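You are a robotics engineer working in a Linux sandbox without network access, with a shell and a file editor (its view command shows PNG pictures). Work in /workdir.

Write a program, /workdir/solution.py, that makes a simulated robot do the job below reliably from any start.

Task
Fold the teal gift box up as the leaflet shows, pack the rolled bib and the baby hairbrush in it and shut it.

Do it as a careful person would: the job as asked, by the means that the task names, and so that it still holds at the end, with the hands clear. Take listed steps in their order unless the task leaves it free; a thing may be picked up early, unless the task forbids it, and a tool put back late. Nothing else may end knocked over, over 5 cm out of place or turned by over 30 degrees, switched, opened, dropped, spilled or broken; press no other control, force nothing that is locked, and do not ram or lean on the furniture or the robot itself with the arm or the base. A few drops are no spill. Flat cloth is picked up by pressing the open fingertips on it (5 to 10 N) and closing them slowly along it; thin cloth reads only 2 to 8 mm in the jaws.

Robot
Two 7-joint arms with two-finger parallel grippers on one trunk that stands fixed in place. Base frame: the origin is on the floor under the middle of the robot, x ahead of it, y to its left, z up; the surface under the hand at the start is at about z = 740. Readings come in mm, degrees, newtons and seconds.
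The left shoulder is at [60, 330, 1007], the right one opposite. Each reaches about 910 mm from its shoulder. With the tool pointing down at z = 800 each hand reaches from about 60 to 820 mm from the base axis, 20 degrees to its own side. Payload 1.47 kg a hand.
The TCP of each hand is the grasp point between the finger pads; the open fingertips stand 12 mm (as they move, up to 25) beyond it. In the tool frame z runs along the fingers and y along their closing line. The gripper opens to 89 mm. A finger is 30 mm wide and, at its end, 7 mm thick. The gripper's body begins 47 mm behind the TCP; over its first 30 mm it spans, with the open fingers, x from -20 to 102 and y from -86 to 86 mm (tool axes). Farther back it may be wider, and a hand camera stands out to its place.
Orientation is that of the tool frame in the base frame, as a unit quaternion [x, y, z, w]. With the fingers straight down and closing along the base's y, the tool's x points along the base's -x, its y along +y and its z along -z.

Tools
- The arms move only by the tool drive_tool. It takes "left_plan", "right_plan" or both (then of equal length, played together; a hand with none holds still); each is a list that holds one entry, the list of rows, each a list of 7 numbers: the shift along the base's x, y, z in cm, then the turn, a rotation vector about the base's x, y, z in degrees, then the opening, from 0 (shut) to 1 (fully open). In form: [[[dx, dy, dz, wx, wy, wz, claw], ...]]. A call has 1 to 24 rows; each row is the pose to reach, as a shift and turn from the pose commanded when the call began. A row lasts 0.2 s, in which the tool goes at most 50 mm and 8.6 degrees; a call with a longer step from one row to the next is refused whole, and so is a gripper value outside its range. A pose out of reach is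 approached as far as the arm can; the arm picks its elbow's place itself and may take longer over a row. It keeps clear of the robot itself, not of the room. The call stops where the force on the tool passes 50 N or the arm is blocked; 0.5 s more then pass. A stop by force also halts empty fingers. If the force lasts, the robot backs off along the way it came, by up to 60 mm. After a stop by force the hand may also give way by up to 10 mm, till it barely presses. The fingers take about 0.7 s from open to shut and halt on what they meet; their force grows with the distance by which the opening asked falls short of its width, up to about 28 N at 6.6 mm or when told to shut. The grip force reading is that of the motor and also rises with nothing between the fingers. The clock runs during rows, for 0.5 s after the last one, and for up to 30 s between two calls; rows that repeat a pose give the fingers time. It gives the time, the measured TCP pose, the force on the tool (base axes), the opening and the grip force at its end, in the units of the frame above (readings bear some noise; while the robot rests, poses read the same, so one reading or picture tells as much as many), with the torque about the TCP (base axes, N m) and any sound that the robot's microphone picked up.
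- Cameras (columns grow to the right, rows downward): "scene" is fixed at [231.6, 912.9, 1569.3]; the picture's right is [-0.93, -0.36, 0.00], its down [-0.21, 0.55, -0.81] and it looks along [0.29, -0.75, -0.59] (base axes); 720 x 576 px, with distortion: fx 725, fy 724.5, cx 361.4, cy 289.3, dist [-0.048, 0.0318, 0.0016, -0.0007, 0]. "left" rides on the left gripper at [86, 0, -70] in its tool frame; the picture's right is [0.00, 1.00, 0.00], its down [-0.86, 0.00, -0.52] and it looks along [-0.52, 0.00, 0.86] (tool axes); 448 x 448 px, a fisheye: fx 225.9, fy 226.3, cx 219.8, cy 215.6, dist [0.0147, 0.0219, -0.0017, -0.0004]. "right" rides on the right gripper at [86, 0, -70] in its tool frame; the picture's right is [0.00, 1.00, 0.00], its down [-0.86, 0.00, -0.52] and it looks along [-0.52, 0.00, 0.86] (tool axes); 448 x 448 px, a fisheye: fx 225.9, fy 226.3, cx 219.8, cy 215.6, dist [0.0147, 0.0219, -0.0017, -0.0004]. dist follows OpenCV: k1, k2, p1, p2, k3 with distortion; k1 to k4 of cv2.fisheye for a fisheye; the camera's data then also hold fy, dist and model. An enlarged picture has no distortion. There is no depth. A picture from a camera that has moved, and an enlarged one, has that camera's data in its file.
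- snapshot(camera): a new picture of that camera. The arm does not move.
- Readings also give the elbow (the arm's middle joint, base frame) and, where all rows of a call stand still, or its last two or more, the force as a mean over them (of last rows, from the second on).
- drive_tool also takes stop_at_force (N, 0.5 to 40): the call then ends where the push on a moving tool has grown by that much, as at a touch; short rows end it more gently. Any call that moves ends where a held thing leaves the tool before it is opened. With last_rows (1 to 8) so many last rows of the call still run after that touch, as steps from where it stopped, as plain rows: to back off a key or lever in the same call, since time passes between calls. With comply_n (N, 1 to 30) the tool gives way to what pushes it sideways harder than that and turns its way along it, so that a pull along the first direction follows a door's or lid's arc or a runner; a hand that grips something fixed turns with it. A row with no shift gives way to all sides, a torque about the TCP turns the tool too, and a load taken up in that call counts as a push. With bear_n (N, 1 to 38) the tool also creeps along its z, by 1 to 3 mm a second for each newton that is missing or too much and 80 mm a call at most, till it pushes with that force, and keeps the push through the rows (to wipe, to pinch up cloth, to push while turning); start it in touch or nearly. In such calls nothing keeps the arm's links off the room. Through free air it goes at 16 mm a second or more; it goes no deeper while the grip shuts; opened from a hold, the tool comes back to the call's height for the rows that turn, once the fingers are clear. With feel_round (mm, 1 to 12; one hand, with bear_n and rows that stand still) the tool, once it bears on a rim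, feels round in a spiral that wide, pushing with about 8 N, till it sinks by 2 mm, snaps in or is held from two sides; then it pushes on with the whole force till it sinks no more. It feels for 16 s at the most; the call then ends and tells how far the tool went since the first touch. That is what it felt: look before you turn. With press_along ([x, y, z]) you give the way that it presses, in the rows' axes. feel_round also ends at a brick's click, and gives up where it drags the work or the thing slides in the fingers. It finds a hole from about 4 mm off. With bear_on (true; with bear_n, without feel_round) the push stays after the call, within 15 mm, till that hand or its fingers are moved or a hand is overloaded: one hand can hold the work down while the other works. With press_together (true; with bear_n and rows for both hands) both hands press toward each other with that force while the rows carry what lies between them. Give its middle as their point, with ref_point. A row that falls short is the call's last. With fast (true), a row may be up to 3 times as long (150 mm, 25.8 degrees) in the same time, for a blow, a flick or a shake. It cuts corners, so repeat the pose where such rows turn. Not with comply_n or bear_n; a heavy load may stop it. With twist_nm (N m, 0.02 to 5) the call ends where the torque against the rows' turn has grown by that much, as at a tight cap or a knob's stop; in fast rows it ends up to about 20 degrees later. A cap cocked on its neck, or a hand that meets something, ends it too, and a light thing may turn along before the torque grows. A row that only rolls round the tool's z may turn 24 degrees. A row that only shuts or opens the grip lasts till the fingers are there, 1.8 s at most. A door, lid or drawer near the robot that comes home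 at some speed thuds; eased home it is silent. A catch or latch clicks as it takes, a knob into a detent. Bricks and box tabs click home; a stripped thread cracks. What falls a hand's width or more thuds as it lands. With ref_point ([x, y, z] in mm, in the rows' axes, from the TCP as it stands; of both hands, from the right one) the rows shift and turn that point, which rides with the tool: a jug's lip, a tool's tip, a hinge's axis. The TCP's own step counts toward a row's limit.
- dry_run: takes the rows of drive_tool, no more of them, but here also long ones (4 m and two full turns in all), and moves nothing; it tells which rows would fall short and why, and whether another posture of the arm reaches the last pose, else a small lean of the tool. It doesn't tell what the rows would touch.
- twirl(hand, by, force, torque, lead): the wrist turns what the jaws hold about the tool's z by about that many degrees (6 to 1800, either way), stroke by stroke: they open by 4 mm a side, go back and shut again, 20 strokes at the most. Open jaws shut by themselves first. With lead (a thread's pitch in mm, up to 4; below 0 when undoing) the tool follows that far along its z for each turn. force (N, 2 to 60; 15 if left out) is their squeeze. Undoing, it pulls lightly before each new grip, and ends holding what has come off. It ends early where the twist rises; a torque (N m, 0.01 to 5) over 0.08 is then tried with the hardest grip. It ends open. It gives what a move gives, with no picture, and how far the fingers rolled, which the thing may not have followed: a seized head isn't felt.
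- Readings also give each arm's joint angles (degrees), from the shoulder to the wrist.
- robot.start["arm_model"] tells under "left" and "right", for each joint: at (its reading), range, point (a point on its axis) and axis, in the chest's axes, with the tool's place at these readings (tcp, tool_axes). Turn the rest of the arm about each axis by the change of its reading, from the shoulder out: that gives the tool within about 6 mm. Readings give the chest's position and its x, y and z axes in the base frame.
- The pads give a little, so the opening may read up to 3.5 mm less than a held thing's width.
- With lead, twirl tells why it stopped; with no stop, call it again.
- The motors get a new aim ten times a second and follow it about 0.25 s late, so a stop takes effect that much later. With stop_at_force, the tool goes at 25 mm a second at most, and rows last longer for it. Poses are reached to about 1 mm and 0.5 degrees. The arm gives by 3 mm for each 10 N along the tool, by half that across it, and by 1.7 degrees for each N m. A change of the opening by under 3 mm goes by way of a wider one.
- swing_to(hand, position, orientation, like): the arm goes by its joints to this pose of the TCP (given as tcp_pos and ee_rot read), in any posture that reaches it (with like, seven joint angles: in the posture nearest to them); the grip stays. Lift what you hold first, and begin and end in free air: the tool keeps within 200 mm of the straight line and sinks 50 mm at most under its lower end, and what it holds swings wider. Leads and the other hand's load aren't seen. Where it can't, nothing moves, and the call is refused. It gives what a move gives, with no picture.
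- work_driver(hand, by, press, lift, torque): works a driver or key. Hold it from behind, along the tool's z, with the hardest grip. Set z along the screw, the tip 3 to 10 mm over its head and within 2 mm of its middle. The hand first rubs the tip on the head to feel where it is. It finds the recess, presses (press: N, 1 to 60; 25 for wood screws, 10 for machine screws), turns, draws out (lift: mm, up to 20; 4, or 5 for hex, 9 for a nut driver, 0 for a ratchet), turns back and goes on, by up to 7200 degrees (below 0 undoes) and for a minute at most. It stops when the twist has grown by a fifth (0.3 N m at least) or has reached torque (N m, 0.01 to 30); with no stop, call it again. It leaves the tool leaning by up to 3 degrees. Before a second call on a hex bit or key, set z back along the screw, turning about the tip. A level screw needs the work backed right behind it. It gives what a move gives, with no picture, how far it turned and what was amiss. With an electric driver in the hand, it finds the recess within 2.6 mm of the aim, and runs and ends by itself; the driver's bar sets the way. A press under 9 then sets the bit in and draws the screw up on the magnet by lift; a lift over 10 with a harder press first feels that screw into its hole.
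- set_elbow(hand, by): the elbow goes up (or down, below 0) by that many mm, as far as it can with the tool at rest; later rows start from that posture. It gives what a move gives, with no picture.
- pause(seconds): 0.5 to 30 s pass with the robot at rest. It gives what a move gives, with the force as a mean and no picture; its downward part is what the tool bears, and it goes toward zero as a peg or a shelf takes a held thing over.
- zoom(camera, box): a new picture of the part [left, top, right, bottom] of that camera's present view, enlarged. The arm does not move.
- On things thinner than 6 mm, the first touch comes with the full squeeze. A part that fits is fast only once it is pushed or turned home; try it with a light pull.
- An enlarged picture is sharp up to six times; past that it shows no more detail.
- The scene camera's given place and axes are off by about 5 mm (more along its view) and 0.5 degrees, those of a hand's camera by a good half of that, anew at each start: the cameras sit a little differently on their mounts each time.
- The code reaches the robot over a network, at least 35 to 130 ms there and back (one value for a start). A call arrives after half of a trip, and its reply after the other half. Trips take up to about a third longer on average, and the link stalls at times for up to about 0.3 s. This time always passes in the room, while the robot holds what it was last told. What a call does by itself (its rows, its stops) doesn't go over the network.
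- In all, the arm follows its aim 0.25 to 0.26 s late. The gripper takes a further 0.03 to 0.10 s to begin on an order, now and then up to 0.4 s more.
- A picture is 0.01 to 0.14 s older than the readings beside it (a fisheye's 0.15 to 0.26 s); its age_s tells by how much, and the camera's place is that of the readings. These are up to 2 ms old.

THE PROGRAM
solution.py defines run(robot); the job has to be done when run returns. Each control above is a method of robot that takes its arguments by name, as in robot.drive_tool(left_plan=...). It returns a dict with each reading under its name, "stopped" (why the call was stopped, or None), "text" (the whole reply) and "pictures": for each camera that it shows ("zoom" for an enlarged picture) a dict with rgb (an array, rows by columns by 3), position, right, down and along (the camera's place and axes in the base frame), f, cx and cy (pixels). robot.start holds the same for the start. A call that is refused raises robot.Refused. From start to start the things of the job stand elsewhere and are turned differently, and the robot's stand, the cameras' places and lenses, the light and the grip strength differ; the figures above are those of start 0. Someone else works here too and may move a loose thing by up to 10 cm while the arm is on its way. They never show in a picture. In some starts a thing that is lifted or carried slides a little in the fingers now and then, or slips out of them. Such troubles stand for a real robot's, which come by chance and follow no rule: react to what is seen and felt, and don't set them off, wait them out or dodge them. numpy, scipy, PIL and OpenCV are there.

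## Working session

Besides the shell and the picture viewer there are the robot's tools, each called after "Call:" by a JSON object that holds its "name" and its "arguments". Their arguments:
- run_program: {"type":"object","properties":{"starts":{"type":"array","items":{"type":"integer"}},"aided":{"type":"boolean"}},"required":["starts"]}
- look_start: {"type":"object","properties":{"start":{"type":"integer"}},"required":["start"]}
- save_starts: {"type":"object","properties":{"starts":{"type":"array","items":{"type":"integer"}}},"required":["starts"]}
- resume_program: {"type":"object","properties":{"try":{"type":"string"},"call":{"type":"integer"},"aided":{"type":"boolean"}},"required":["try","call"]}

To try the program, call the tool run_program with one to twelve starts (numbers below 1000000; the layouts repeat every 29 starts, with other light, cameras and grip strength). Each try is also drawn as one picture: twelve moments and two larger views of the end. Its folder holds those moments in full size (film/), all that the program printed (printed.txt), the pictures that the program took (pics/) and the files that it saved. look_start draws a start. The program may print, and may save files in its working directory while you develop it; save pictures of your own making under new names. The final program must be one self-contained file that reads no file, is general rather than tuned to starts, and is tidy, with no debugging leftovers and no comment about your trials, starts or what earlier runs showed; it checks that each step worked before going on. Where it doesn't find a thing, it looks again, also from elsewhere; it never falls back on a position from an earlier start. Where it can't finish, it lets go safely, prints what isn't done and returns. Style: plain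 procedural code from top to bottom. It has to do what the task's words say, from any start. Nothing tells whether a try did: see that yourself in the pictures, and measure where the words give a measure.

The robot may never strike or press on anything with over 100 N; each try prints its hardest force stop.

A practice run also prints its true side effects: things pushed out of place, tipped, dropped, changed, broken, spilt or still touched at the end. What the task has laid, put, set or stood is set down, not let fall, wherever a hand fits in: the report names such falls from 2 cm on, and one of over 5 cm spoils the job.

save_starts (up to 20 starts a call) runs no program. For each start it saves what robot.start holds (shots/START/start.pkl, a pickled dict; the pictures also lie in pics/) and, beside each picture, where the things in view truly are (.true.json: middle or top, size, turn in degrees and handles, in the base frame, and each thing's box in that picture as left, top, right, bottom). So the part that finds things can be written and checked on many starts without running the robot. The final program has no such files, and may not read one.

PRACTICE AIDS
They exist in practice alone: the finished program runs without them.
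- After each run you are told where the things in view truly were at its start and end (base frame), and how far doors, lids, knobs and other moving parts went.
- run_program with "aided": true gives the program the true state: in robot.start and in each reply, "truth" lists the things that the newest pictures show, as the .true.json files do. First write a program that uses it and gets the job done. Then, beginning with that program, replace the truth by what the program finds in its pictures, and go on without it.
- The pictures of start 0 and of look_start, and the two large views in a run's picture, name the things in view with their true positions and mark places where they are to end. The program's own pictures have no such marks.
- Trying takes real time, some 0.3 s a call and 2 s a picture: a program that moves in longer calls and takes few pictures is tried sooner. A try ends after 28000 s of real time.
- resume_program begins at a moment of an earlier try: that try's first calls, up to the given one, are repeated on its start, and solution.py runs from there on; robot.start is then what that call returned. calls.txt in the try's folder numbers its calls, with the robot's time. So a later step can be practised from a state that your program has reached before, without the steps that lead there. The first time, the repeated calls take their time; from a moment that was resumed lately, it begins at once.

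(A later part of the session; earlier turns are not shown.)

```bash
cd /workdir; cat src/p1.py
```

```text
"""Fold the teal gift box, pack the rolled bib and the baby hairbrush in it and shut it.

Lengths are in mm, angles in degrees, forces in N. Most places are given in the box's
frame: its origin is on the table under the middle of the base, x points away from the
robot and y toward the lid. S.F is the hand at the front wall's end of the blank and S.L
the hand at the lid's end. One hand pins the card to the table while the other folds.
"""
import re
from collections import namedtuple
from types import SimpleNamespace

import cv2
import numpy as np
from scipy.optimize import least_squares
from scipy.spatial.transform import Rotation

HANDS = ("left", "right")
SIDEWAYS = {"left": 1, "right": -1}
X, Y, Z = np.eye(3)
FULL_OPENING = 88.6
REACH = 712          # from the shoulder to the spot under the wrist
WRIST = 271          # from the fingertips to the wrist
HOVER = 110          # the hand's height for a look at a thing
CARRY = 68           # a carried thing's height, just over the box's walls
SURE = .75           # the agreement with a picture from which a thing counts as found
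GRIPS = {"bib": (0, 47), "brush": (-12, 16)}   # where along its length a thing is held, its width there
JOINT_GIVE = np.array([.83, .83, .87, 1.25, 1.2, 1.2, 1.2]) * 1e-6   # rad per N mm

Pose = namedtuple("Pose", "at turn opening")
S = SimpleNamespace()    # what the program knows at the moment


class Hitch(Exception):
    """A move or a step did not go as planned."""


def sin(a):
    return np.sin(np.radians(a))


def cos(a):
    return np.cos(np.radians(a))


def tan(a):
    return np.tan(np.radians(a))


def vec(*a):
    return np.array(a, float)


def unit(v):
    return v / np.linalg.norm(v, axis=-1, keepdims=True)


# ---------------------------------------------------------------- frames and poses

def box_axes(place):
    """The box frame's axes as columns, for a place (x, y, heading)."""
    c, s = cos(place[2]), sin(place[2])
    return np.array([[c, -s * S.side, 0], [s, c * S.side, 0], [0, 0, 1]])


def to_base(p, place=None):
    place = S.place if place is None else place
    return np.asarray(p, float) @ box_axes(place).T + (place[0], place[1], S.table)


def to_box(p, place=None):
    place = S.place if place is None else place
    return (np.asarray(p, float) - (place[0], place[1], S.table)) @ box_axes(place)


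def finger_length(opening):
    """How far the fingertips stand beyond the TCP."""
    return np.sqrt(55 ** 2 - (opening / 2 - 8.6) ** 2) - 30


def base_pose(tip, along, camera, opening=0):
    """Fingertips at tip, pointing along, the camera toward camera; all in the base frame."""
    z = unit(vec(*along))
    x = unit(camera - z * (camera @ z))
    turn = Rotation.from_matrix(np.column_stack([x, np.cross(z, x), z]))
    return Pose(tip - z * finger_length(opening), turn, opening)


def pose(tip, along, camera, opening=0):
    """As base_pose, in the box frame."""
    axes = box_axes(S.place)
    return base_pose(to_base(tip), axes @ along, axes @ camera, opening)


def lifted(target, height):
    return target._replace(at=target.at + Z * height)


def lean(toward, angle):
    """The fingers' direction when the hand leans from upright toward a side."""
    return -Z * cos(angle) - toward * sin(angle)


def finger(p, toward, angle=25):
    """Shut fingers over p, leaning to the camera's side, their lowest corner at p's height."""
    return pose(vec(*p) + Z * 14 * sin(angle), lean(toward, angle), toward)


def outward(hand):
    """The box frame's direction toward this hand's own side."""
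    return Y if hand == S.L else -Y


def other(hand):
    return HANDS[hand == "left"]


def shoulder(hand):
    chest = np.array(S.robot.start["chest axes"]).T
    return S.robot.start["chest position"] + chest @ S.robot.start["arm_model"][hand]["point"][0]


def reach_short(hand, wrists):
    """By how much the spots under the wrist lie out of the arm's reach."""
    return np.linalg.norm((wrists - shoulder(hand))[..., :2], axis=-1) - REACH


def reachable(hand, target):
    """The pose, leaning toward the shoulder as far as it has to for the arm to reach it."""
    for _ in range(20):
        arm = target.at - target.turn.apply(Z * (WRIST - 25)) - shoulder(hand)
        if np.linalg.norm(arm) < REACH + 3:
            break
        target = target._replace(turn=Rotation.from_rotvec(unit(np.cross(arm, Z)) * .035) * target.turn)
    return target


def measured(hand):
    return Pose(vec(*S.last[hand + "_tcp_pos"]), Rotation.from_quat(S.last[hand + "_ee_rot"]),
                S.aim[hand].opening)


def width(hand):
    return S.last[hand + "_grip_width"]


def fingertip(hand):
    now = measured(hand)
    return to_box(now.at + now.turn.apply(Z * finger_length(min(width(hand), FULL_OPENING))))


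def force(hand):
    return vec(*S.last[hand + "_force"]) @ box_axes(S.place)


def pins(hand):
    return bool(S.pin and S.pin.pose and S.pin.hand == hand)


def bears(hand):
    return hand + "_still pressing with" in S.last


def loaded(hand, target, load):
    """The pose to ask for so that the yielding arm stands at target with load on its fingertips."""
    model = S.robot.start["arm_model"][hand]
    turn, shift, points, axes = np.eye(3), np.zeros(3), [], []
    changes = np.radians(np.subtract(S.last[hand + "_joint angles"], model["at"]))
    for axis, point, change in zip(np.array(model["axis"]), np.array(model["point"]), changes):
        points.append(turn @ point + shift)
        axes.append(turn @ axis)
        step = Rotation.from_rotvec(unit(axis) * change).as_matrix()
        shift = shift + turn @ (point - step @ point)
        turn = turn @ step
    z = turn @ model["tool_axes"][2]
    jacobian = np.cross(axes, turn @ model["tcp"] + shift + 24 * z - points).T
    give = jacobian * JOINT_GIVE @ jacobian.T + .18 * np.eye(3) + .09 * np.outer(z, z)
    return target._replace(at=target.at - give @ box_axes(S.place) @ load)


# ---------------------------------------------------------------- moving

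def rows_through(start, targets, step, turn_step):
    rows = []
    for end in targets:
        turn = (end.turn * start.turn.inv()).as_rotvec()
        count = int(max(1, np.ceil(np.linalg.norm(end.at - start.at) / step - 1e-6),
                        np.ceil(np.degrees(np.linalg.norm(turn)) / turn_step - 1e-6)))
        steps = list(range(1, count + 1))
        if (start.at - end.at)[2] / count > 20 and end.at[2] < S.table + 50:   # ease down to the table
            steps[-1:] = count - .45, count - .15, count
        rows += [Pose(start.at + (end.at - start.at) * t, Rotation.from_rotvec(turn * t) * start.turn,
                      end.opening) for t in np.divide(steps, count)]
        start = end
    return rows


def drive(rows, options):
    """One call of drive_tool; gives the number of rows done."""
    plans = {}
    for hand, poses in rows.items():
        aim = S.aim[hand]
        plans[hand + "_plan"] = [[[*map(float, (p.at - aim.at) / 10),
                                   *map(float, (p.turn * aim.turn.inv()).as_rotvec(degrees=True)),
                                   float(min(1, p.opening / FULL_OPENING))] for p in poses]]
    S.last = S.robot.drive_tool(**plans, **options)
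    S.clicks += S.last["text"].count("click")
    short = re.findall(r"(left|right) hand out of reach.*?row (\d+).*?short by ([\d.]+) mm and ([\d.]+)",
                       S.last["text"])
    ended = re.findall(r"stopped in row (\d+)", S.last["text"]) + [s[1] for s in short]
    done = min([len(p) for p in rows.values()] + [max(1, int(n)) for n in ended])
    for hand, poses in rows.items():
        S.aim[hand] = poses[done - 1]
    for hand, _, shift, turn in short:
        S.aim[hand] = loaded(hand, measured(hand), force(hand))
    if S.last["stopped"]:
        S.aim.update({hand: measured(hand) for hand in HANDS if not bears(hand)})
    if any(float(shift) > 5 or float(turn) > 3 for _, _, shift, turn in short):
        raise Hitch("an arm could not reach")
    return done


def move(targets, step=45, turn_step=8, hold=0, free=False, **options):
    """Take the hands through their poses together. free: they end in the air, so that the
    measured poses can stand in for the asked ones. Gives True if stop_at_force ended it.
    A stop makes both hands give way; after a harmless one both take up their work again."""
    paths = {hand: [path] if isinstance(path, Pose) else path for hand, path in targets.items()}
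    rows = {hand: rows_through(S.aim[hand], paths.get(hand, [S.aim[hand]]), step, turn_step)
            for hand in HANDS}
    driven, stops = list(paths), 0
    while rows["left"]:
        count = max(map(len, rows.values())) + hold
        rows, hold = {hand: r + r[-1:] * (count - len(r)) for hand, r in rows.items()}, 0
        done = drive({hand: rows[hand][:24] for hand in driven}, options)
        stop = S.last["stopped"]
        if stop:
            lost_touch = "left the tool" in stop
            if "stop_at_force" in options and not lost_touch:
                return True
            if S.held or not lost_touch or stops == 4:
                raise Hitch("a hand was " + stop)
            driven = [hand for hand in HANDS if hand in paths or not bears(hand)]
            done, stops = done - 1, stops + 1
        rows = {hand: rows_through(S.aim[hand], r[done:], 48, 8.4) for hand, r in rows.items()}
    if free:
        S.aim.update({hand: measured(hand) for hand in paths if not pins(hand)})
    return False


def swing(hand, target, posture):
    S.last = S.robot.swing_to(hand=hand, position=[float(v) for v in target.at],
                              orientation=[float(v) for v in target.turn.as_quat()],
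                              like=[float(v) for v in posture])
    S.aim[hand] = measured(hand)
    if S.last["stopped"]:
        raise Hitch("a swing was stopped: " + S.last["stopped"])


def wait(seconds):
    S.last = S.robot.pause(seconds=seconds)
    S.clicks += S.last["text"].count("click")


def begin(robot):
    S.robot, S.last, S.clicks = robot, robot.start, 0
    S.table, S.side, S.place = 740.0, 1, vec(0, 0, 0)
    S.F, S.L = "right", "left"
    S.pin, S.held, S.folds, S.things, S.locked = None, None, {}, {}, False
    S.mounts = {hand: np.zeros(6) for hand in HANDS}
    S.aim = {hand: Pose(None, None, FULL_OPENING) for hand in HANDS}
    S.aim = {hand: measured(hand) for hand in HANDS}
```

```bash
cd /workdir; cat src/p2.py
```

```text
# ---------------------------------------------------------------- the shapes of the things

END = {-1: "near", 1: "far"}
Panel = namedtuple("Panel", "parent hinge outward outline")


def blank_panels():
    """The flat blank: each panel's parent, a point of its hinge, its direction and its outline."""
    def whole(*half):
        return list(half) + [(-x, y) for x, y in half[::-1]]

    panels = {
        "base": Panel(None, (0, 0), Y, whole((96.5, -76.5), (96.5, 76.5))),
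        "front wall": Panel("base", (0, -76.5), -Y, whole((98, -76.5), (98, -129.5))),
        "wall top": Panel("front wall", (0, -129.5), -Y, whole((96, -129.5), (96, -136.5))),
        "inner wall": Panel("wall top", (0, -136.5), -Y, whole((94, -136.5), (91, -186.5))),
        "back wall": Panel("base", (0, 76.5), Y, whole((97, 76.5), (97, 129.5))),
        "lid": Panel("back wall", (0, 129.5), Y, whole((92, 129.5), (92, 272.5))),
        "flap": Panel("lid", (0, 272.5), Y, whole((87, 272.5), (76, 317.5)))}
    for sx, end in END.items():
        def half(*outline, sy=1):
            return [(sx * x, sy * y) for x, y in outline]

        ear = (99, 73.4), (147.5, 73.4), (147.5, 112), (138, 133), (99, 133)
        panels[end + " side"] = Panel("base", (sx * 96.5, 0), sx * X,
                                      half((96.5, -73.5), (149.5, -73.5), (149.5, 73.5), (96.5, 73.5)))
        panels[end + " front ear"] = Panel(end + " side", (0, -73.4), -Y, half(*ear, sy=-1))
        panels[end + " back ear"] = Panel(end + " side", (0, 73.4), Y, half(*ear))
        panels[end + " tab"] = Panel("inner wall", (0, -186.5), -Y,
                                     half((36, -180), (70, -180), (70, -189.5), (36, -189.5)))
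        panels[end + " wing"] = Panel("lid", (sx * 92, 0), sx * X, half(
            (92, 135), (108, 141), (120, 154), (131, 171), (137, 187), (137, 249), (92, 265)))
    return panels


PANELS = blank_panels()

# Areas on the table as oblongs: (half length along x, lowest y, highest y).
BLANK_AREA = [(150, -133, 133), (137, 0, 260), (96, -190, 318)]
WORK_AREA = BLANK_AREA + [(186, -30, 30), (172, 190, 240), (28, -216, 348)]
THING_AREA = [(68, -23, 23)]


def folded(folds):
    """Each panel's mid-plane corners and normal in the box frame, for the hinge angles in folds."""
    motions, faces = {None: (np.eye(3), np.zeros(3))}, {}
    for name, panel in PANELS.items():
        turn, shift = motions[panel.parent]
        if folds.get(name):
            hinge = vec(*panel.hinge, 1.5)
            fold = Rotation.from_rotvec(np.cross(panel.outward, Z) * np.radians(folds[name])).as_matrix()
            turn, shift = turn @ fold, shift + turn @ (hinge - fold @ hinge)
        motions[name] = turn, shift
        faces[name] = np.array([(*p, 1.5) for p in panel.outline]) @ turn.T + shift, turn[:, 2]
    return faces


def grid(*ranges):
    return np.stack(np.meshgrid(*ranges, indexing="ij"), -1).reshape(-1, len(ranges)).astype(float)


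def spread(reach, step):
    return np.arange(-round(reach / step), round(reach / step) + 1) * step


def panel_points(folds):
    """Points spread evenly over all panels."""
    points = []
    for corners, _ in folded(folds).values():
        a, b, c, d = corners[[0, len(corners) // 2 - 1, -2, -1]]
        counts = np.round(np.linalg.norm([b - a, d - a], axis=1) / 22)
        shares = grid(*[(np.arange(n) + .5) / n for n in counts])
        points += [(a + (b - a) * u) * (1 - v) + (d + (c - d) * u) * v for u, v in shares]
    return np.array(points)


def rim(half_length, half_width, z, x=0, squareness=1):
    """Points round an oval, or with a small squareness a rounded oblong."""
    a = np.arange(5, 360, 10)
    u, v = (np.sign(f(a)) * abs(f(a)) ** squareness for f in (cos, sin))
    return np.column_stack([x + half_length * u, half_width * v, z + 0 * a])


# What the pictures show at points on and round each thing: (points, colour, weight).
# Their x is the long axis; the brush's points toward its head.
LOOKS = {
    "bib": [(grid([-58, -48, -38, -30, 30, 38, 48, 58], [-15, 0, 15], [17]), "yellow", 2),
            (grid(spread(16, 8), [-16, 16], [17]), "wood", .5),
            (rim(76, 33, 12, squareness=.3), "plain", 1.5)],
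    "brush": [(grid(np.arange(-65, -6, 4), [-5, 0, 5], [10]), "wood", 2),
              (rim(34, 18.5, 7, x=31), "wood", .5),
              (rim(33, 17, 7, x=31), "head", .5),
              (np.r_[grid(31 + spread(25, 5), spread(6, 6), [25]), grid(31 + spread(12, 4), [-12, 12], [25])],
               "tufts", 1.3),
              (np.r_[grid(np.arange(-72, -12, 5), [-14, 14], [8]), grid([-72], spread(8, 2), [8])], "plain", 1),
              (np.r_[grid(np.arange(-80, -12, 5), [-28, 28], [5]), rim(55, 42, 5, x=31)[np.r_[0:12, 24:36]]],
               "bare", 2.2)]}


# ---------------------------------------------------------------- pictures

def ramp(value, low, high):
    return np.clip((value - low) / (high - low), 0, 1)


def camera(view, mount=None):
    """The camera's place and its axes as rows, corrected for how it sits on its mount."""
    mount = S.mounts[view.hand] if mount is None else mount
    return (view.eye + mount[:3] @ view.axes,
            Rotation.from_rotvec(mount[3:], degrees=True).as_matrix() @ view.axes)


def bent(angle, k):
    square = angle * angle
    return angle * (1 + square * (k[0] + square * (k[1] + square * (k[2] + square * k[3]))))


def pixel_rays(view, pixels):
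    """Unit rays of pixels (column, row), in the camera's axes."""
    flat = (pixels - view.centre) / view.focal
    radius = np.linalg.norm(flat, axis=-1, keepdims=True) + 1e-9
    angle = radius.copy()
    for _ in range(8):
        angle *= radius / bent(angle, view.dist)
    return np.concatenate([flat / radius * np.sin(angle), np.cos(angle)], -1)


def read_at(view, image, points):
    """The image's values where points of the base frame are seen; 0 outside the picture."""
    eye, axes = camera(view)
    p = ((points - eye) @ axes.T).astype(np.float32).reshape(-1, points.shape[-2], 3)
    radius = np.hypot(p[..., 0], p[..., 1]) + 1e-6
    scale = bent(np.minimum(np.arctan2(radius, p[..., 2]), 1.5), view.dist) / radius
    u, v = ((p[..., i] * scale * view.focal[i] + view.centre[i]).astype(np.float32) for i in (0, 1))
    return cv2.remap(image, u, v, cv2.INTER_LINEAR)


def clear_pixels(view, rays, other_arm):
    """The pixels that neither the lens's rim, the own gripper's body nor the other arm covers."""
    clear = rays[..., 2] > cos(63)
    clear[int(.76 * len(clear)):] = False
    for centre, radius in other_arm:
        toward = view.axes @ (centre - view.eye)
        clear &= rays @ toward < np.sqrt(max(0, toward @ toward - radius ** 2))
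    return clear


def arm_balls(hand, readings):
    """Balls that cover an arm from the gripper's body to the elbow."""
    tcp, elbow = vec(*readings[hand + "_tcp_pos"]), vec(*readings[hand + "_elbow"])
    x, _, z = Rotation.from_quat(readings[hand + "_ee_rot"]).as_matrix().T
    wrist = tcp - z * (WRIST - 25)
    return ([(tcp - z * back, 55) for back in range(80, WRIST, 30)] + [(tcp - z * 85 + x * 70, 42)]
            + [(wrist + (elbow - wrist) * t, 62) for t in np.linspace(0, 1, 10)])


def make_view(hand, picture, readings):
    """A picture with its camera and, for each colour, a map: 1 for it, -1 against it, 0 unknown."""
    view = SimpleNamespace(hand=hand, eye=vec(*picture["position"]), dist=picture["dist"],
                           axes=np.array([picture[k] for k in ("right", "down", "along")], float),
                           focal=vec(picture["f"], picture["fy"]), centre=vec(picture["cx"], picture["cy"]))
    rgb = cv2.GaussianBlur(picture["rgb"].astype(np.float32), (0, 0), .7)
    height = len(rgb)
    grey_body = np.median(rgb[int(.84 * height):int(.95 * height), int(.3 * height):int(.7 * height)], (0, 1))
    r, g, b = (rgb * grey_body.mean() / grey_body).transpose(2, 0, 1)
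    rays = pixel_rays(view, np.indices(r.shape)[::-1].transpose(1, 2, 0).astype(float))
    clear = clear_pixels(view, rays, arm_balls(other(hand), readings))
    teal = ramp((g - r) / (g + r + 30), .08, .18) * ramp((g - b) / (g + b + 30), -.14, -.08)
    light, warmth = rgb.mean(2), (r - b) / (r + b + 20)
    lightest = clear & (light >= np.percentile(light[clear], 90))
    light_share = light / np.median(light[lightest])
    warm = ramp(warmth - np.clip(np.median(warmth[lightest]), .02, .08), .05, .1) * ramp(light_share, .15, .25)
    yellow = warm * ramp((g - b) / (abs(r - b) + 10), .58, .68)
    bright = ramp(light_share, .42, .56) * (1 - teal) * (1 - warm)
    _, patches, sizes, _ = cv2.connectedComponentsWithStats((bright > .05).astype(np.uint8))
    ground = bright * (sizes[patches, cv2.CC_STAT_AREA] > 1500)   # without the print on the lid
    contrast = np.hypot(*np.gradient(np.log(b + 40)))
    busy = cv2.GaussianBlur(contrast, (0, 0), 1.2)
    tufts = ramp(busy, .005, .014) * ramp(light_share, .25, .4) * (1 - warm) * (1 - teal)
    maps = {"teal": teal - ground, "yellow": 2 * yellow - warm - bright - teal,
            "wood": warm - 2 * yellow - bright - teal, "tufts": 2 * tufts - 1, "head": 2 * (warm + tufts) - 1,
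            "bare": 2 * (bright * ramp(busy, .03, .012) + teal + yellow) - 1,
            "plain": bright + teal - warm, "warm": warm, "clear": 1,
            "beige": ramp((3 * r - 2 * b) / np.median((3 * r - 2 * b)[lightest]), .5, 1),
            "contrast": contrast}
    view.maps = {name: (image * clear).astype(np.float32) for name, image in maps.items()}
    view.outline = pixel_rays(view, outline_pixels((g + b) / 2 - r, teal * clear, ground * clear))
    known = np.zeros_like(clear)
    known[::3, ::3] = abs(view.maps["teal"][::3, ::3]) > .8
    view.rays, view.is_teal = rays[known], view.maps["teal"][known] > 0
    return view


def outline_pixels(signal, teal, bright):
    """Where teal meets something light, to a fraction of a pixel."""
    block = np.ones((7, 7), np.uint8)
    high, low = cv2.dilate(signal, block), cv2.erode(signal, block)
    inside = (signal > (high + low) / 2).astype(np.uint8)
    border = inside > cv2.erode(inside, cv2.getStructuringElement(cv2.MORPH_CROSS, (3, 3)))
    for shown in (teal, bright):
        border &= cv2.dilate((shown > .9).astype(np.uint8), block[:5, :5]) > 0
    slope = np.stack(np.gradient(signal)[::-1], -1)[border]
    shift = ((high + low) / 2 - signal)[border, None] * slope / ((slope ** 2).sum(1, keepdims=True) + 1e-6)
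    return (np.argwhere(border)[:, ::-1] + shift)[np.linalg.norm(shift, axis=1) < 1.5]


def look(hand):
    return make_view(hand, S.robot.snapshot(camera=hand)["pictures"][hand], S.last)


def top_view(view, name, xs, ys, z=0):
    """One of the view's maps laid out on the table: a row for each x, a column for each y."""
    return read_at(view, view.maps[name], grid(xs, ys, [S.table + z]).reshape(len(xs), len(ys), 3))


# ---------------------------------------------------------------- finding things

def placed(points, places, side):
    """Points of a thing's own frame in the base frame, a row for each place (x, y, heading)."""
    c, s = cos(places[:, 2:]), sin(places[:, 2:])
    x, y, z = np.transpose(points) * vec(1, side, 1)[:, None]
    return np.stack([places[:, :1] + c * x - s * y, places[:, 1:2] + s * x + c * y, S.table + z + 0 * c], -1)


def agreement(views, looks, places, side=1):
    """For each place, how well the pictures show the thing there, from -1 to 1."""
    if len(places) > 20000:
        return np.concatenate([agreement(views, looks, part, side) for part in np.array_split(places, 2)])
    total = 0
    for points, colour, weight in looks:
        points = placed(points, places, side)
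        total += weight * sum(read_at(view, view.maps[colour], points).mean(1) for view in views)
    return total / len(views) / sum(weight for _, _, weight in looks)


def best_place(views, looks, places, step, side=1):
    """The best of the places, refined on finer and finer grids, and its agreement."""
    for kept, share in ((50, .33), (20, .16), (1, .1), (1, .05)):
        best = places[np.argsort(-agreement(views, looks, places, side))[:kept], None]
        places = (best + grid(*[spread(1 if kept > 1 else 2, 1)] * 3) * step * share).reshape(-1, 3)
    scores = agreement(views, looks, places, side)
    return places[scores >= scores.max() - .003].mean(0), scores.max()


def find_thing(name, views, near=None):
    """The place of the bib or the brush and how well the best view shows it there."""
    candidates = []
    xs, ys = np.arange(250, 1050, 4), np.arange(-700, 700, 4)
    for view in views:
        seeds = cv2.dilate(top_view(view, "warm", xs, ys, 10), np.ones((5, 5)))[::3, ::3] > .7
        seeds = grid(xs[::3], ys[::3])[seeds.ravel()]
        if near is not None:
            seeds = seeds[np.linalg.norm(seeds - near[:2], axis=1) < 170]
        if len(seeds):
            places = np.array([(*seed, heading) for seed in seeds for heading in range(0, 360, 12)])
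            candidates.append(best_place([view], LOOKS[name], places, vec(12, 12, 12)))
    return max(candidates, key=lambda c: c[1], default=(None, 0))


def beyond_outline(view, rays, place, faces, mount=None):
    """How far rays of the camera pass outside the box's outline, in pixels."""
    eye, axes = camera(view, mount)
    eye = to_box(eye, place)
    corners = np.array([np.resize(c, (8, 3)) if len(c) == 4 else np.r_[c, c[[0] * (8 - len(c))]]
                        for c, _ in faces.values()]) - eye
    normals = np.array([normal for _, normal in faces.values()])[:, None]
    corners -= 1.5 * normals * np.sign((corners * normals).sum(2, keepdims=True))
    planes = np.cross(corners, np.roll(corners, -1, 1))
    planes = np.where(planes.any(2, keepdims=True), planes, planes[:, :1])
    planes = -unit(planes) * np.sign((planes * corners.mean(1, keepdims=True)).sum(2, keepdims=True))
    middles = unit(corners.mean(1))
    spans = np.arccos((unit(corners) * middles[:, None]).sum(2).min(1, keepdims=True))
    rays = (rays @ axes @ box_axes(place)).T
    past_corners = (np.cos(spans) - middles @ rays) / np.sin(spans)
    return np.maximum((planes @ rays).max(1), past_corners).min(0) * view.focal[0]


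def fit_box(views, loose=(), calibrate=False):
    """Refine the box's place, the angles of the loose panels and, on request, the cameras'
    mounts, so that its outline matches the pictures. Gives the number of pixels that match."""
    first = np.r_[S.place, [S.folds.get(name, 0) for name in loose], [-.5] * len(views)]
    doubt = np.r_[30, 30, 10, [6] * len(loose), [.3] * len(views)]
    if calibrate:
        first, doubt = np.r_[first, np.zeros(12)], np.r_[doubt, [3, 3, 3, .3, .3, .3] * 2]

    def unpack(p):
        mounts = dict(zip(HANDS, p[-12:].reshape(2, 6))) if calibrate else S.mounts
        return p[:3], {**S.folds, **dict(zip(loose, p[3:]))}, mounts

    def misses(p, rays):
        place, folds, mounts = unpack(p)
        faces = folded(folds)
        return [beyond_outline(view, r, place, faces, mounts[view.hand]) - bloom
                for view, r, bloom in zip(views, rays, p[3 + len(loose):])]

    p = first
    for reach in (8, 4, 2, 1.2):
        near = [view.outline[abs(miss) < reach][::2]
                for view, miss in zip(views, misses(p, [view.outline for view in views]))]
        p = least_squares(lambda q: np.r_[np.concatenate(misses(q, near)) / reach, (q - first) / doubt],
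                          p, x_scale=doubt, loss="soft_l1", max_nfev=6).x
    S.place, S.folds, S.mounts = unpack(p)
    return sum(2 * len(rays) for rays in near)


def mismatch(view, folds):
    """Counts of pixels: light ones inside the box's outline, teal ones outside it, and all inside."""
    beyond = beyond_outline(view, view.rays, S.place, folded(folds))
    return ramp(-beyond[~view.is_teal], 1, 3).sum(), ramp(beyond[view.is_teal], 0, 2).sum(), np.sum(beyond < 0)


def misfit(views, changes):
    return sum(sum(mismatch(view, {**S.folds, **changes})[:2]) for view in views)


def box_fits(views):
    return all(light < 10 + .035 * area for light, _, area in (mismatch(view, S.folds) for view in views))


def see_box(views, *moved):
    """Update the box's place and the angles of the moved panels."""
    settled = ("ear", "top", "inner") + ("side", "front") * S.locked
    loose = [name for name, angle in S.folds.items() if angle and not set(name.split()) & set(settled)]
    for lost in (False, True):
        if lost:
            nearby = grid(spread(140, 20), spread(140, 20), spread(40, 10))
            S.place = search_box(views, S.place + nearby, vec(20, 20, 10))
        for name in moved:
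            S.folds[name] = min(range(0, 111, 5), key=lambda angle: misfit(views, {name: angle})
                                + abs(angle - S.folds.get(name, 0)) / 10)
        if fit_box(views, sorted({*loose, *moved})) > 120 and box_fits(views):
            return
    raise Hitch("the box does not look as it should")


def search_box(views, places, step):
    looks = [(panel_points(S.folds), "teal", 1)]
    return best_place(views, looks, places, step, S.side)[0]


def find_blank(views):
    """Find the flat blank anywhere on the table and name the hands after its ends."""
    xs, ys = np.arange(200, 1000, 8), np.arange(-600, 600, 8)
    teal = sum(top_view(view, "teal", xs, ys) for view in views)
    middle = grid(xs, ys)[np.argmax(cv2.blur(np.clip(teal, -1, 1), (25, 25)))]
    places = grid(middle[0] + spread(150, 25), middle[1] + spread(200, 25), np.arange(0, 360, 10))
    S.side, S.folds = 1, {}
    S.place = search_box(views, places, vec(25, 25, 10))
    if cos(S.place[2]) < 0:
        S.side, S.place[2] = -1, S.place[2] - 180
    S.place[2] = (S.place[2] + 180) % 360 - 180
    S.F, S.L = HANDS[::-S.side]


def find_edge(views):
    """The table's near edge as (x at y = 0, slope)."""
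    ys = S.place[1] + spread(300, 10)
    lines = grid(np.arange(230, S.place[0]), spread(.1, .005))
    points = np.stack(np.broadcast_arrays(lines[:, :1] + lines[:, 1:] * ys, ys, S.table), -1)
    steps = 0
    for view in views:
        outer, inner = ({name: read_at(view, view.maps[name], points + X * by)
                         for name in ("beige", "teal", "clear")} for by in (-3, 3))
        seen = np.minimum(outer["clear"], inner["clear"]) * (np.maximum(outer["teal"], inner["teal"]) < .2)
        steps = steps + ((inner["beige"] - outer["beige"]) * (seen > .99)).sum(1)
    return lines[np.argmax(steps)]


def find_clutter(views):
    """Points of the table where two views show something else than the blank and the things."""
    xs, ys = np.arange(230, 1000, 5), np.arange(-650, 650, 5)
    points = grid(xs, ys, [S.table])
    marks = np.array([cv2.dilate(top_view(view, "contrast", xs, ys), np.ones((3, 3))) > .05 for view in views])
    plain = np.array([top_view(view, "plain", xs, ys) > .9 for view in views]) & ~marks
    marked = (marks.sum(0) >= 2) & (marks.sum(0) > plain.sum(0))
    marked |= np.all([np.maximum(top_view(view, "beige", xs, ys), top_view(view, "teal", xs, ys)) < .3
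                      for view in views], 0)
    marked = cv2.morphologyEx(marked.astype(np.uint8), cv2.MORPH_OPEN, np.ones((2, 2))) > 0
    marked[1::2] = marked[:, 1::2] = False
    points = points[marked.ravel()]
    keep = (past_edge(points) > 20) & (gap(points, S.place[None], BLANK_AREA)[0] > 20)
    for place in S.things.values():
        keep &= gap(points, place[None], THING_AREA)[0] > 25
    return points[keep]


def past_edge(points):
    """How far points of the base frame lie beyond the table's near edge."""
    return points[..., 0] - S.edge[0] - S.edge[1] * points[..., 1]


def gap(points, places, area):
    """How far the points lie outside an area of oblongs, a row for each place of that area."""
    c, s = cos(places[:, 2:]), sin(places[:, 2:])
    dx, dy = points[:, 0] - places[:, :1], points[:, 1] - places[:, 1:2]
    x, y = abs(c * dx + s * dy), (c * dy - s * dx) * S.side
    return np.min([np.maximum(x - half, np.maximum(low - y, y - high)) for half, low, high in area], 0)
```

```bash
cd /workdir; cat src/p3.py
```

```text
# ---------------------------------------------------------------- looking over the table

def way_over(hand, target):
    """The poses on the way to target, high enough to pass over the box.
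    A wide turn of the wrist goes by way of the camera facing ahead."""
    start = S.aim[hand]
    points = to_base(np.vstack([corners for corners, _ in folded(S.folds).values()] + [panel_points(S.folds)]))
    apart = np.linalg.norm((points[:, None] - np.linspace(start.at, target.at, 20))[..., :2], axis=2)
    height = points[apart.min(1) < 110, 2].max(initial=S.table) + 36
    way = [lifted(end, max(0, height - end.at[2])) for end in (start, target)]
    if (target.turn * start.turn.inv()).magnitude() > np.radians(120):
        way.insert(1, base_pose(Z, -Z, X, target.opening)._replace(at=(way[0].at + way[1].at) / 2))
    return [reachable(hand, p) for p in way + [target]]


def travel(targets):
    """Go to poses in the air; a hand that draws back to its own side goes first."""
    def draws_back(hand):
        start, end = (p.at - p.turn.apply(Z * WRIST) for p in (S.aim[hand], targets[hand]))
        return (end - start)[1] * SIDEWAYS[hand] > 0

    first = [hand for hand in targets if draws_back(hand)]
    for hands in (first, [hand for hand in targets if hand not in first]):
        if hands:
            move({hand: way_over(hand, targets[hand]) for hand in hands}, hold=1, free=True)


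def note_things(views):
    for name in LOOKS:
        place, score = find_thing(name, views)
        if score > SURE:
            S.things[name] = place


def search_table(name):
    """Look for a thing from several places all over the table."""
    for x, y, tilt in ((520, 130, 0), (470, 420, 0), (740, 450, 25), (740, 200, 25)):
        travel({hand: base_pose(vec(x, y * SIDEWAYS[hand], S.table + 240), lean(-X, tilt), X)
                for hand in HANDS})
        place, score = find_thing(name, [look(hand) for hand in HANDS])
        if score > SURE:
            S.things[name] = place
            return
    raise Hitch(f"the {name} is nowhere to be seen")


def survey():
    """Find everything. Seeing the blank from opposite sides also shows how the cameras sit."""
    move({hand: S.aim[hand]._replace(at=vec(460, 250 * SIDEWAYS[hand], S.table + 290), opening=0)
          for hand in HANDS}, free=True)
    views = []
    for x, toward, tilt, roll in ((540, -X, 22, -160), (560, X, 0, 15)):
        for hand in HANDS:
            swing(hand, base_pose(vec(x, 210 * SIDEWAYS[hand], S.table + 260), lean(toward, tilt), toward),
                  [15, 15, 0, 100, 0, 80, roll])
        wait(.5)
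        views += [look(hand) for hand in HANDS]
    find_blank(views)
    fit_box(views, calibrate=True)
    if fit_box(views, calibrate=True) < 800 or not box_fits(views):
        S.mounts = {hand: np.zeros(6) for hand in HANDS}
        raise Hitch("the flat blank was not seen clearly")
    S.edge = find_edge(views)
    note_things(views)
    for name in LOOKS:
        if name not in S.things:
            search_table(name)
    S.clutter = find_clutter(views)


def overview():
    """Pictures of the whole box from both hands."""
    x, y, _ = to_base((0, 65, 0))
    travel({hand: base_pose(vec(np.clip(x, 430, 560), y + 130 * sy, S.table + 250), lean(Y * sy, 12), Y * sy)
            for hand, sy in SIDEWAYS.items()})
    return [look(hand) for hand in HANDS]


# ---------------------------------------------------------------- carrying the bib and the brush

def grasp_pose(name, hand, place):
    """The open hand round a thing, and by how much it has to lean to reach there."""
    offset, thickness = GRIPS[name]
    axis = vec(cos(place[2]), sin(place[2]), 0)
    spot = vec(*place[:2], S.table) + axis * offset
    axis *= np.sign(axis @ (spot - shoulder(hand)))
    leans = grid(np.arange(0, 46, 3), spread(24, 3))
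    for ahead, aside in sorted(leans, key=lambda a: a[0] + 2.5 * abs(a[1])):
        along = unit(-Z + axis * tan(ahead) + np.cross(Z, axis) * tan(aside))
        if reach_short(hand, spot - along * WRIST) < 0:
            tip = spot + Z * (1.5 + 15 * sin(ahead) + (thickness / 2 + 7) * abs(sin(aside)))
            return base_pose(tip, along, axis, thickness)._replace(opening=thickness + 24), ahead + abs(aside)
    raise Hitch(f"the {name} lies out of reach")


def nearer_hand(place):
    return min(HANDS, key=lambda hand: reach_short(hand, vec(*place[:2], 0)))


def hover_over(name):
    """Bring the nearer hand over a thing and look till it is right above it."""
    for _ in range(5):
        hand = nearer_hand(S.things[name])
        aside = SIDEWAYS[other(hand)]
        y = aside * max(300, aside * S.things[name][1] + 320, aside * S.place[1] + 280)
        travel({other(hand): base_pose(vec(500, y, S.table + 240), lean(Y * aside, 12), Y * aside),
                hand: lifted(grasp_pose(name, hand, S.things[name])[0], HOVER)})
        place, score = find_thing(name, [look(hand)], S.things[name])
        if score < SURE:
            search_table(name)
            continue
        off, S.things[name] = np.linalg.norm(place[:2] - S.things[name][:2]), place
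        if off < 15:
            return hand
    raise Hitch(f"the {name} could not be made out")


def pick(name):
    """Take hold of a thing where it lies; gives the hand."""
    hand = hover_over(name)
    for _ in range(3):
        grasp = grasp_pose(name, hand, S.things[name])[0]
        travel({hand: lifted(grasp, 70)})
        place, score = find_thing(name, [look(hand)], S.things[name])
        if score < SURE:
            raise Hitch(f"the {name} is no longer under the hand")
        off, S.things[name] = np.linalg.norm(place[:2] - S.things[name][:2]), place
        if off < 8:
            break
    floor = 3 * (gap(vec(*place)[None], S.place[None], BLANK_AREA)[0, 0] < 0)
    grasp = lifted(grasp_pose(name, hand, place)[0], floor)
    if move({hand: [lifted(grasp, 60), grasp]}, step=15, stop_at_force=8):
        if measured(hand).at[2] > grasp.at[2] + 5:
            raise Hitch(f"a finger met something beside the {name}")
    move({hand: S.aim[hand]._replace(opening=0)}, hold=3)
    if not .55 < width(hand) / GRIPS[name][1] < 1.35:
        move({hand: grasp}, hold=2)
        raise Hitch(f"the {name} is not between the fingers")
    S.held = SimpleNamespace(name=name, hand=hand, origin=S.aim[hand], floor=floor)
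    return hand


def set_down(target):
    """Lower the held thing onto target and let go. False if something is in its way."""
    hand, name = S.held.hand, S.held.name
    move({hand: way_over(hand, lifted(target, CARRY))}, step=35, free=True)
    if move({hand: lifted(target, -1)}, step=15, stop_at_force=6):
        if measured(hand).at[2] > target.at[2] + 20:
            return False
    S.held = None
    move({hand: S.aim[hand]._replace(opening=GRIPS[name][1] + 16)}, hold=3, free=True)
    move({hand: reachable(hand, lifted(S.aim[hand], HOVER))}, hold=1, free=True)
    return True


def carry(name, goal, floor=0):
    """Move a thing to a goal (x, y, heading of its long axis either way) and look at it there."""
    hand = pick(name)
    place, grasp = S.things[name], S.held.origin
    axis = vec(cos(place[2]), sin(place[2]), 0)
    ahead = vec(cos(goal[2]), sin(goal[2]), 0) @ (vec(*goal[:2], 0) - shoulder(hand))
    change = goal[2] - place[2] + 180 * (ahead * (axis @ grasp.turn.apply(X)) < 0)
    turn = Rotation.from_rotvec(Z * change, degrees=True)
    at = vec(*goal[:2], floor - S.held.floor) + turn.apply(grasp.at - vec(*place[:2], 0))
    target = Pose(at, turn * grasp.turn, 0)
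    move({hand: lifted(grasp, 12)}, step=6)
    move({hand: lifted(grasp, CARRY)}, step=20)
    if width(hand) < .5 * GRIPS[name][1]:
        raise Hitch(f"the {name} slipped out")
    if not set_down(target):
        raise Hitch(f"the {name} met something on its way down")
    S.things[name] = vec(*goal[:2], place[2] + change)
    place, score = find_thing(name, [look(hand)], S.things[name])
    if score < SURE:
        raise Hitch(f"the {name} is not where it was put")
    S.things[name] = place


def free_spot(name, box_places):
    """A clear place near the thing, in easy reach and away from the box at all these places."""
    start = S.things[name]
    spots = grid(np.arange(300, 740, 20), start[1] + spread(300, 20), [0, -45, 45])
    outlines = placed(rim(72, 45, 0, squareness=.3), spots, 1)
    points = outlines.reshape(-1, 3)
    room = np.minimum(gap(points, box_places, WORK_AREA).min(0), past_edge(points))
    for place in [place for thing, place in S.things.items() if thing != name]:
        room = np.minimum(room, gap(points, place[None], THING_AREA)[0])
    room = np.minimum(room.reshape(len(spots), -1).min(1), gap(S.clutter, spots, THING_AREA).min(1, initial=99) - 15)
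    far = reach_short(nearer_hand(start), spots) + 20
    cost = (np.linalg.norm(spots[:, :2] - start[:2], axis=1) + abs(spots[:, 2]) / 3
            + 3 * np.maximum(0, 20 - room) + 1000 * ((room < 0) | (far > 0)))
    if cost.min() > 1000:
        raise Hitch(f"there is no free spot for the {name}")
    return spots[np.argmin(cost)]


def bring_near(name):
    """Move a thing that only a leaning hand reaches to where an upright one can take it."""
    if grasp_pose(name, nearer_hand(S.things[name]), S.things[name])[1] > 15:
        carry(name, free_spot(name, S.place[None]))


# ---------------------------------------------------------------- a place to work

def way_to(places):
    """The places that the blank passes when it is slid to these."""
    return [S.place + (places - S.place) * t for t in (.25, .5, .75, 1)]


def in_the_way(points, places):
    """How deep points lie in the blank's way to each place, or in the fingers' way there."""
    gaps = [gap(points, passed, BLANK_AREA) for passed in way_to(places)[:-1]] + [gap(points, places, WORK_AREA)]
    return np.maximum(0, 6 - np.min(gaps, 0).min(1, initial=99))


def awkwardness(places, margin):
    """By how many mm each place fails to suit the folding, with a margin for error."""
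    wrists = {S.F: [(172, -93, 0), (135, -213, 0), (0, -205, 0), (0, 85, 0)],
              S.L: [(135, 213, 0), (160, 308, 0), (0, 435, 0), (0, 10, 0)]}
    faults = [reach_short(hand, placed(spots, places, S.side)) for hand, spots in wrists.items()]
    lifted_edges = past_edge(placed([(-149.5, -6, 0), (-137, 215, 0)], places, S.side))
    faults.append(np.minimum(lifted_edges + 8, 16 - lifted_edges))
    faults.append(-past_edge(placed([(-80, -130, 0), (-80, 270, 0)], places, S.side)))
    faults.append(2 * abs(places[:, 2:]) - 32)
    return np.maximum(0, np.hstack(faults) + margin).sum(1)


def choose_place():
    """Where to fold the box, and the things that have to make way for it."""
    places = np.r_[S.place[None], grid(np.arange(400, 640, 6), spread(230, 10), spread(12, 4))]
    stays = np.arange(len(places)) == 0
    cost = (30 * awkwardness(places, np.where(stays, 0, 7)[:, None]) + 3 * abs(places[:, 2])
            + np.maximum(0, 460 - places[:, 0]) + 80 * ~stays
            + np.linalg.norm((places - S.place) * (1, 1, 3), axis=1) / 2)
    best = np.argsort(cost)[:1500]
    places, cost = places[best], cost[best]
    near = gap(S.clutter, places[::50], WORK_AREA).min(0) < 100
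    cost += 25 * in_the_way(S.clutter[near], places)
    blocking = {name: in_the_way(placed(rim(68, 23, 0, squareness=.3), place[None], 1)[0], places)
                + in_the_way(placed(rim(74, 29, 0, squareness=.3), place[None], 1)[0], places) * ~stays[best]
                for name, place in S.things.items()}
    choice = np.argmin(cost + 150 * sum(depth > 0 for depth in blocking.values()))
    return places[choice], [name for name, depth in blocking.items() if depth[choice] > 0]


def slide_blank(goal, push=12):
    """Slide the flat blank to goal under a fingertip of each hand."""
    count = int(np.linalg.norm((goal - S.place) * (1, 1, 5)) / 6) + 3
    way = S.place + (goal - S.place) * np.linspace(0, 1, count)[:, None]
    spots = {}
    for hand, ys in ((S.F, (-165, -100, -30)), (S.L, (285, 230, 160, 100))):
        options = grid([0, 70, -70], ys, [3])
        faults = np.maximum(20 - past_edge(placed(options, way, S.side)),
                            reach_short(hand, placed(options + 93 * outward(hand), way, S.side))).max(0)
        merit = abs(options[:, 1]) - abs(options[:, 0]) / 3 - 50 * np.maximum(0, faults)
        spots[hand] = options[np.argmax(merit)]

    def touching(hand):
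        return finger(spots[hand], outward(hand), 20)

    travel({hand: lifted(touching(hand), 80) for hand in HANDS})
    see_box([look(hand) for hand in HANDS])
    if np.linalg.norm(S.place - way[0]) > 10:
        return
    move({hand: lifted(touching(hand), 5) for hand in HANDS}, free=True)
    move({hand: [touching(hand), loaded(hand, touching(hand), Z * push)] for hand in HANDS}, step=5)
    paths = {hand: [] for hand in HANDS}
    for place in way[1:]:
        before = {hand: touching(hand).at for hand in HANDS}
        S.place = place
        for hand in HANDS:
            heading = unit(touching(hand).at - before[hand] + 1e-6) @ box_axes(place)
            paths[hand].append(loaded(hand, touching(hand), push * (Z - .37 * heading)))
    move({hand: paths[hand] + [loaded(hand, touching(hand), Z * push)] for hand in HANDS})
    move({hand: [touching(hand), lifted(touching(hand), 70)] for hand in HANDS}, free=True)


def arrange():
    """Bring the blank to where both hands can work all round it."""
    for _ in range(7):
        views = overview()
        see_box(views)
        note_things(views)
        goal, blocking = choose_place()
        if blocking:
            carry(blocking[0], free_spot(blocking[0], np.vstack([S.place] + way_to(goal))))
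        elif np.allclose(goal, S.place):
            for name in LOOKS:
                bring_near(name)
            S.bench = goal
            return
        else:
            slide_blank(goal)
    raise Hitch("the blank does not stay in a good place")


# ---------------------------------------------------------------- pinning the card

def lookout(hand, y):
    """The pose from which a hand looks down on the box while the other one works at y."""
    return pose(vec(0, y, 220) + outward(hand) * 75, lean(outward(hand), 12), outward(hand))


def inspect(*moved):
    """Look at the pinned box with the free hand."""
    hand = other(S.pin.hand)
    travel({hand: lookout(hand, S.pin.point[1])})
    see_box([look(hand)], *moved)


def pinning(load=(0, 0, 0)):
    return loaded(S.pin.hand, S.pin.pose, vec(*load) + Z * S.pin.push)


def unpin():
    if S.pin:
        hand, target, S.pin = S.pin.hand, S.pin.pose, None
        move({hand: [target, lifted(target, 80)]}, step=20, free=True)


def pin(hand, point, push=25):
    """Press the card onto the table at a point, unless that hand does so already."""
    if S.pin and (S.pin.hand, S.pin.point) == (hand, point):
        return
    unpin()
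    S.pin = SimpleNamespace(hand=hand, point=point, push=push, pose=None)
    travel({other(hand): lookout(other(hand), point[1]),
            hand: lifted(finger(point, outward(hand)), 110 - point[2])})
    inspect()
    target = finger(point, outward(hand))
    move({hand: [lifted(target, 70 - point[2] / 2), lifted(target, 5)]}, free=True)
    S.pin.pose = target
    move({hand: [target, pinning()]}, step=6, hold=1)
    inspect()
    if np.linalg.norm(finger(point, outward(hand)).at - S.pin.pose.at) > 8 or force(hand)[2] < push / 2:
        raise Hitch("the finger does not pin the card where it should")
```

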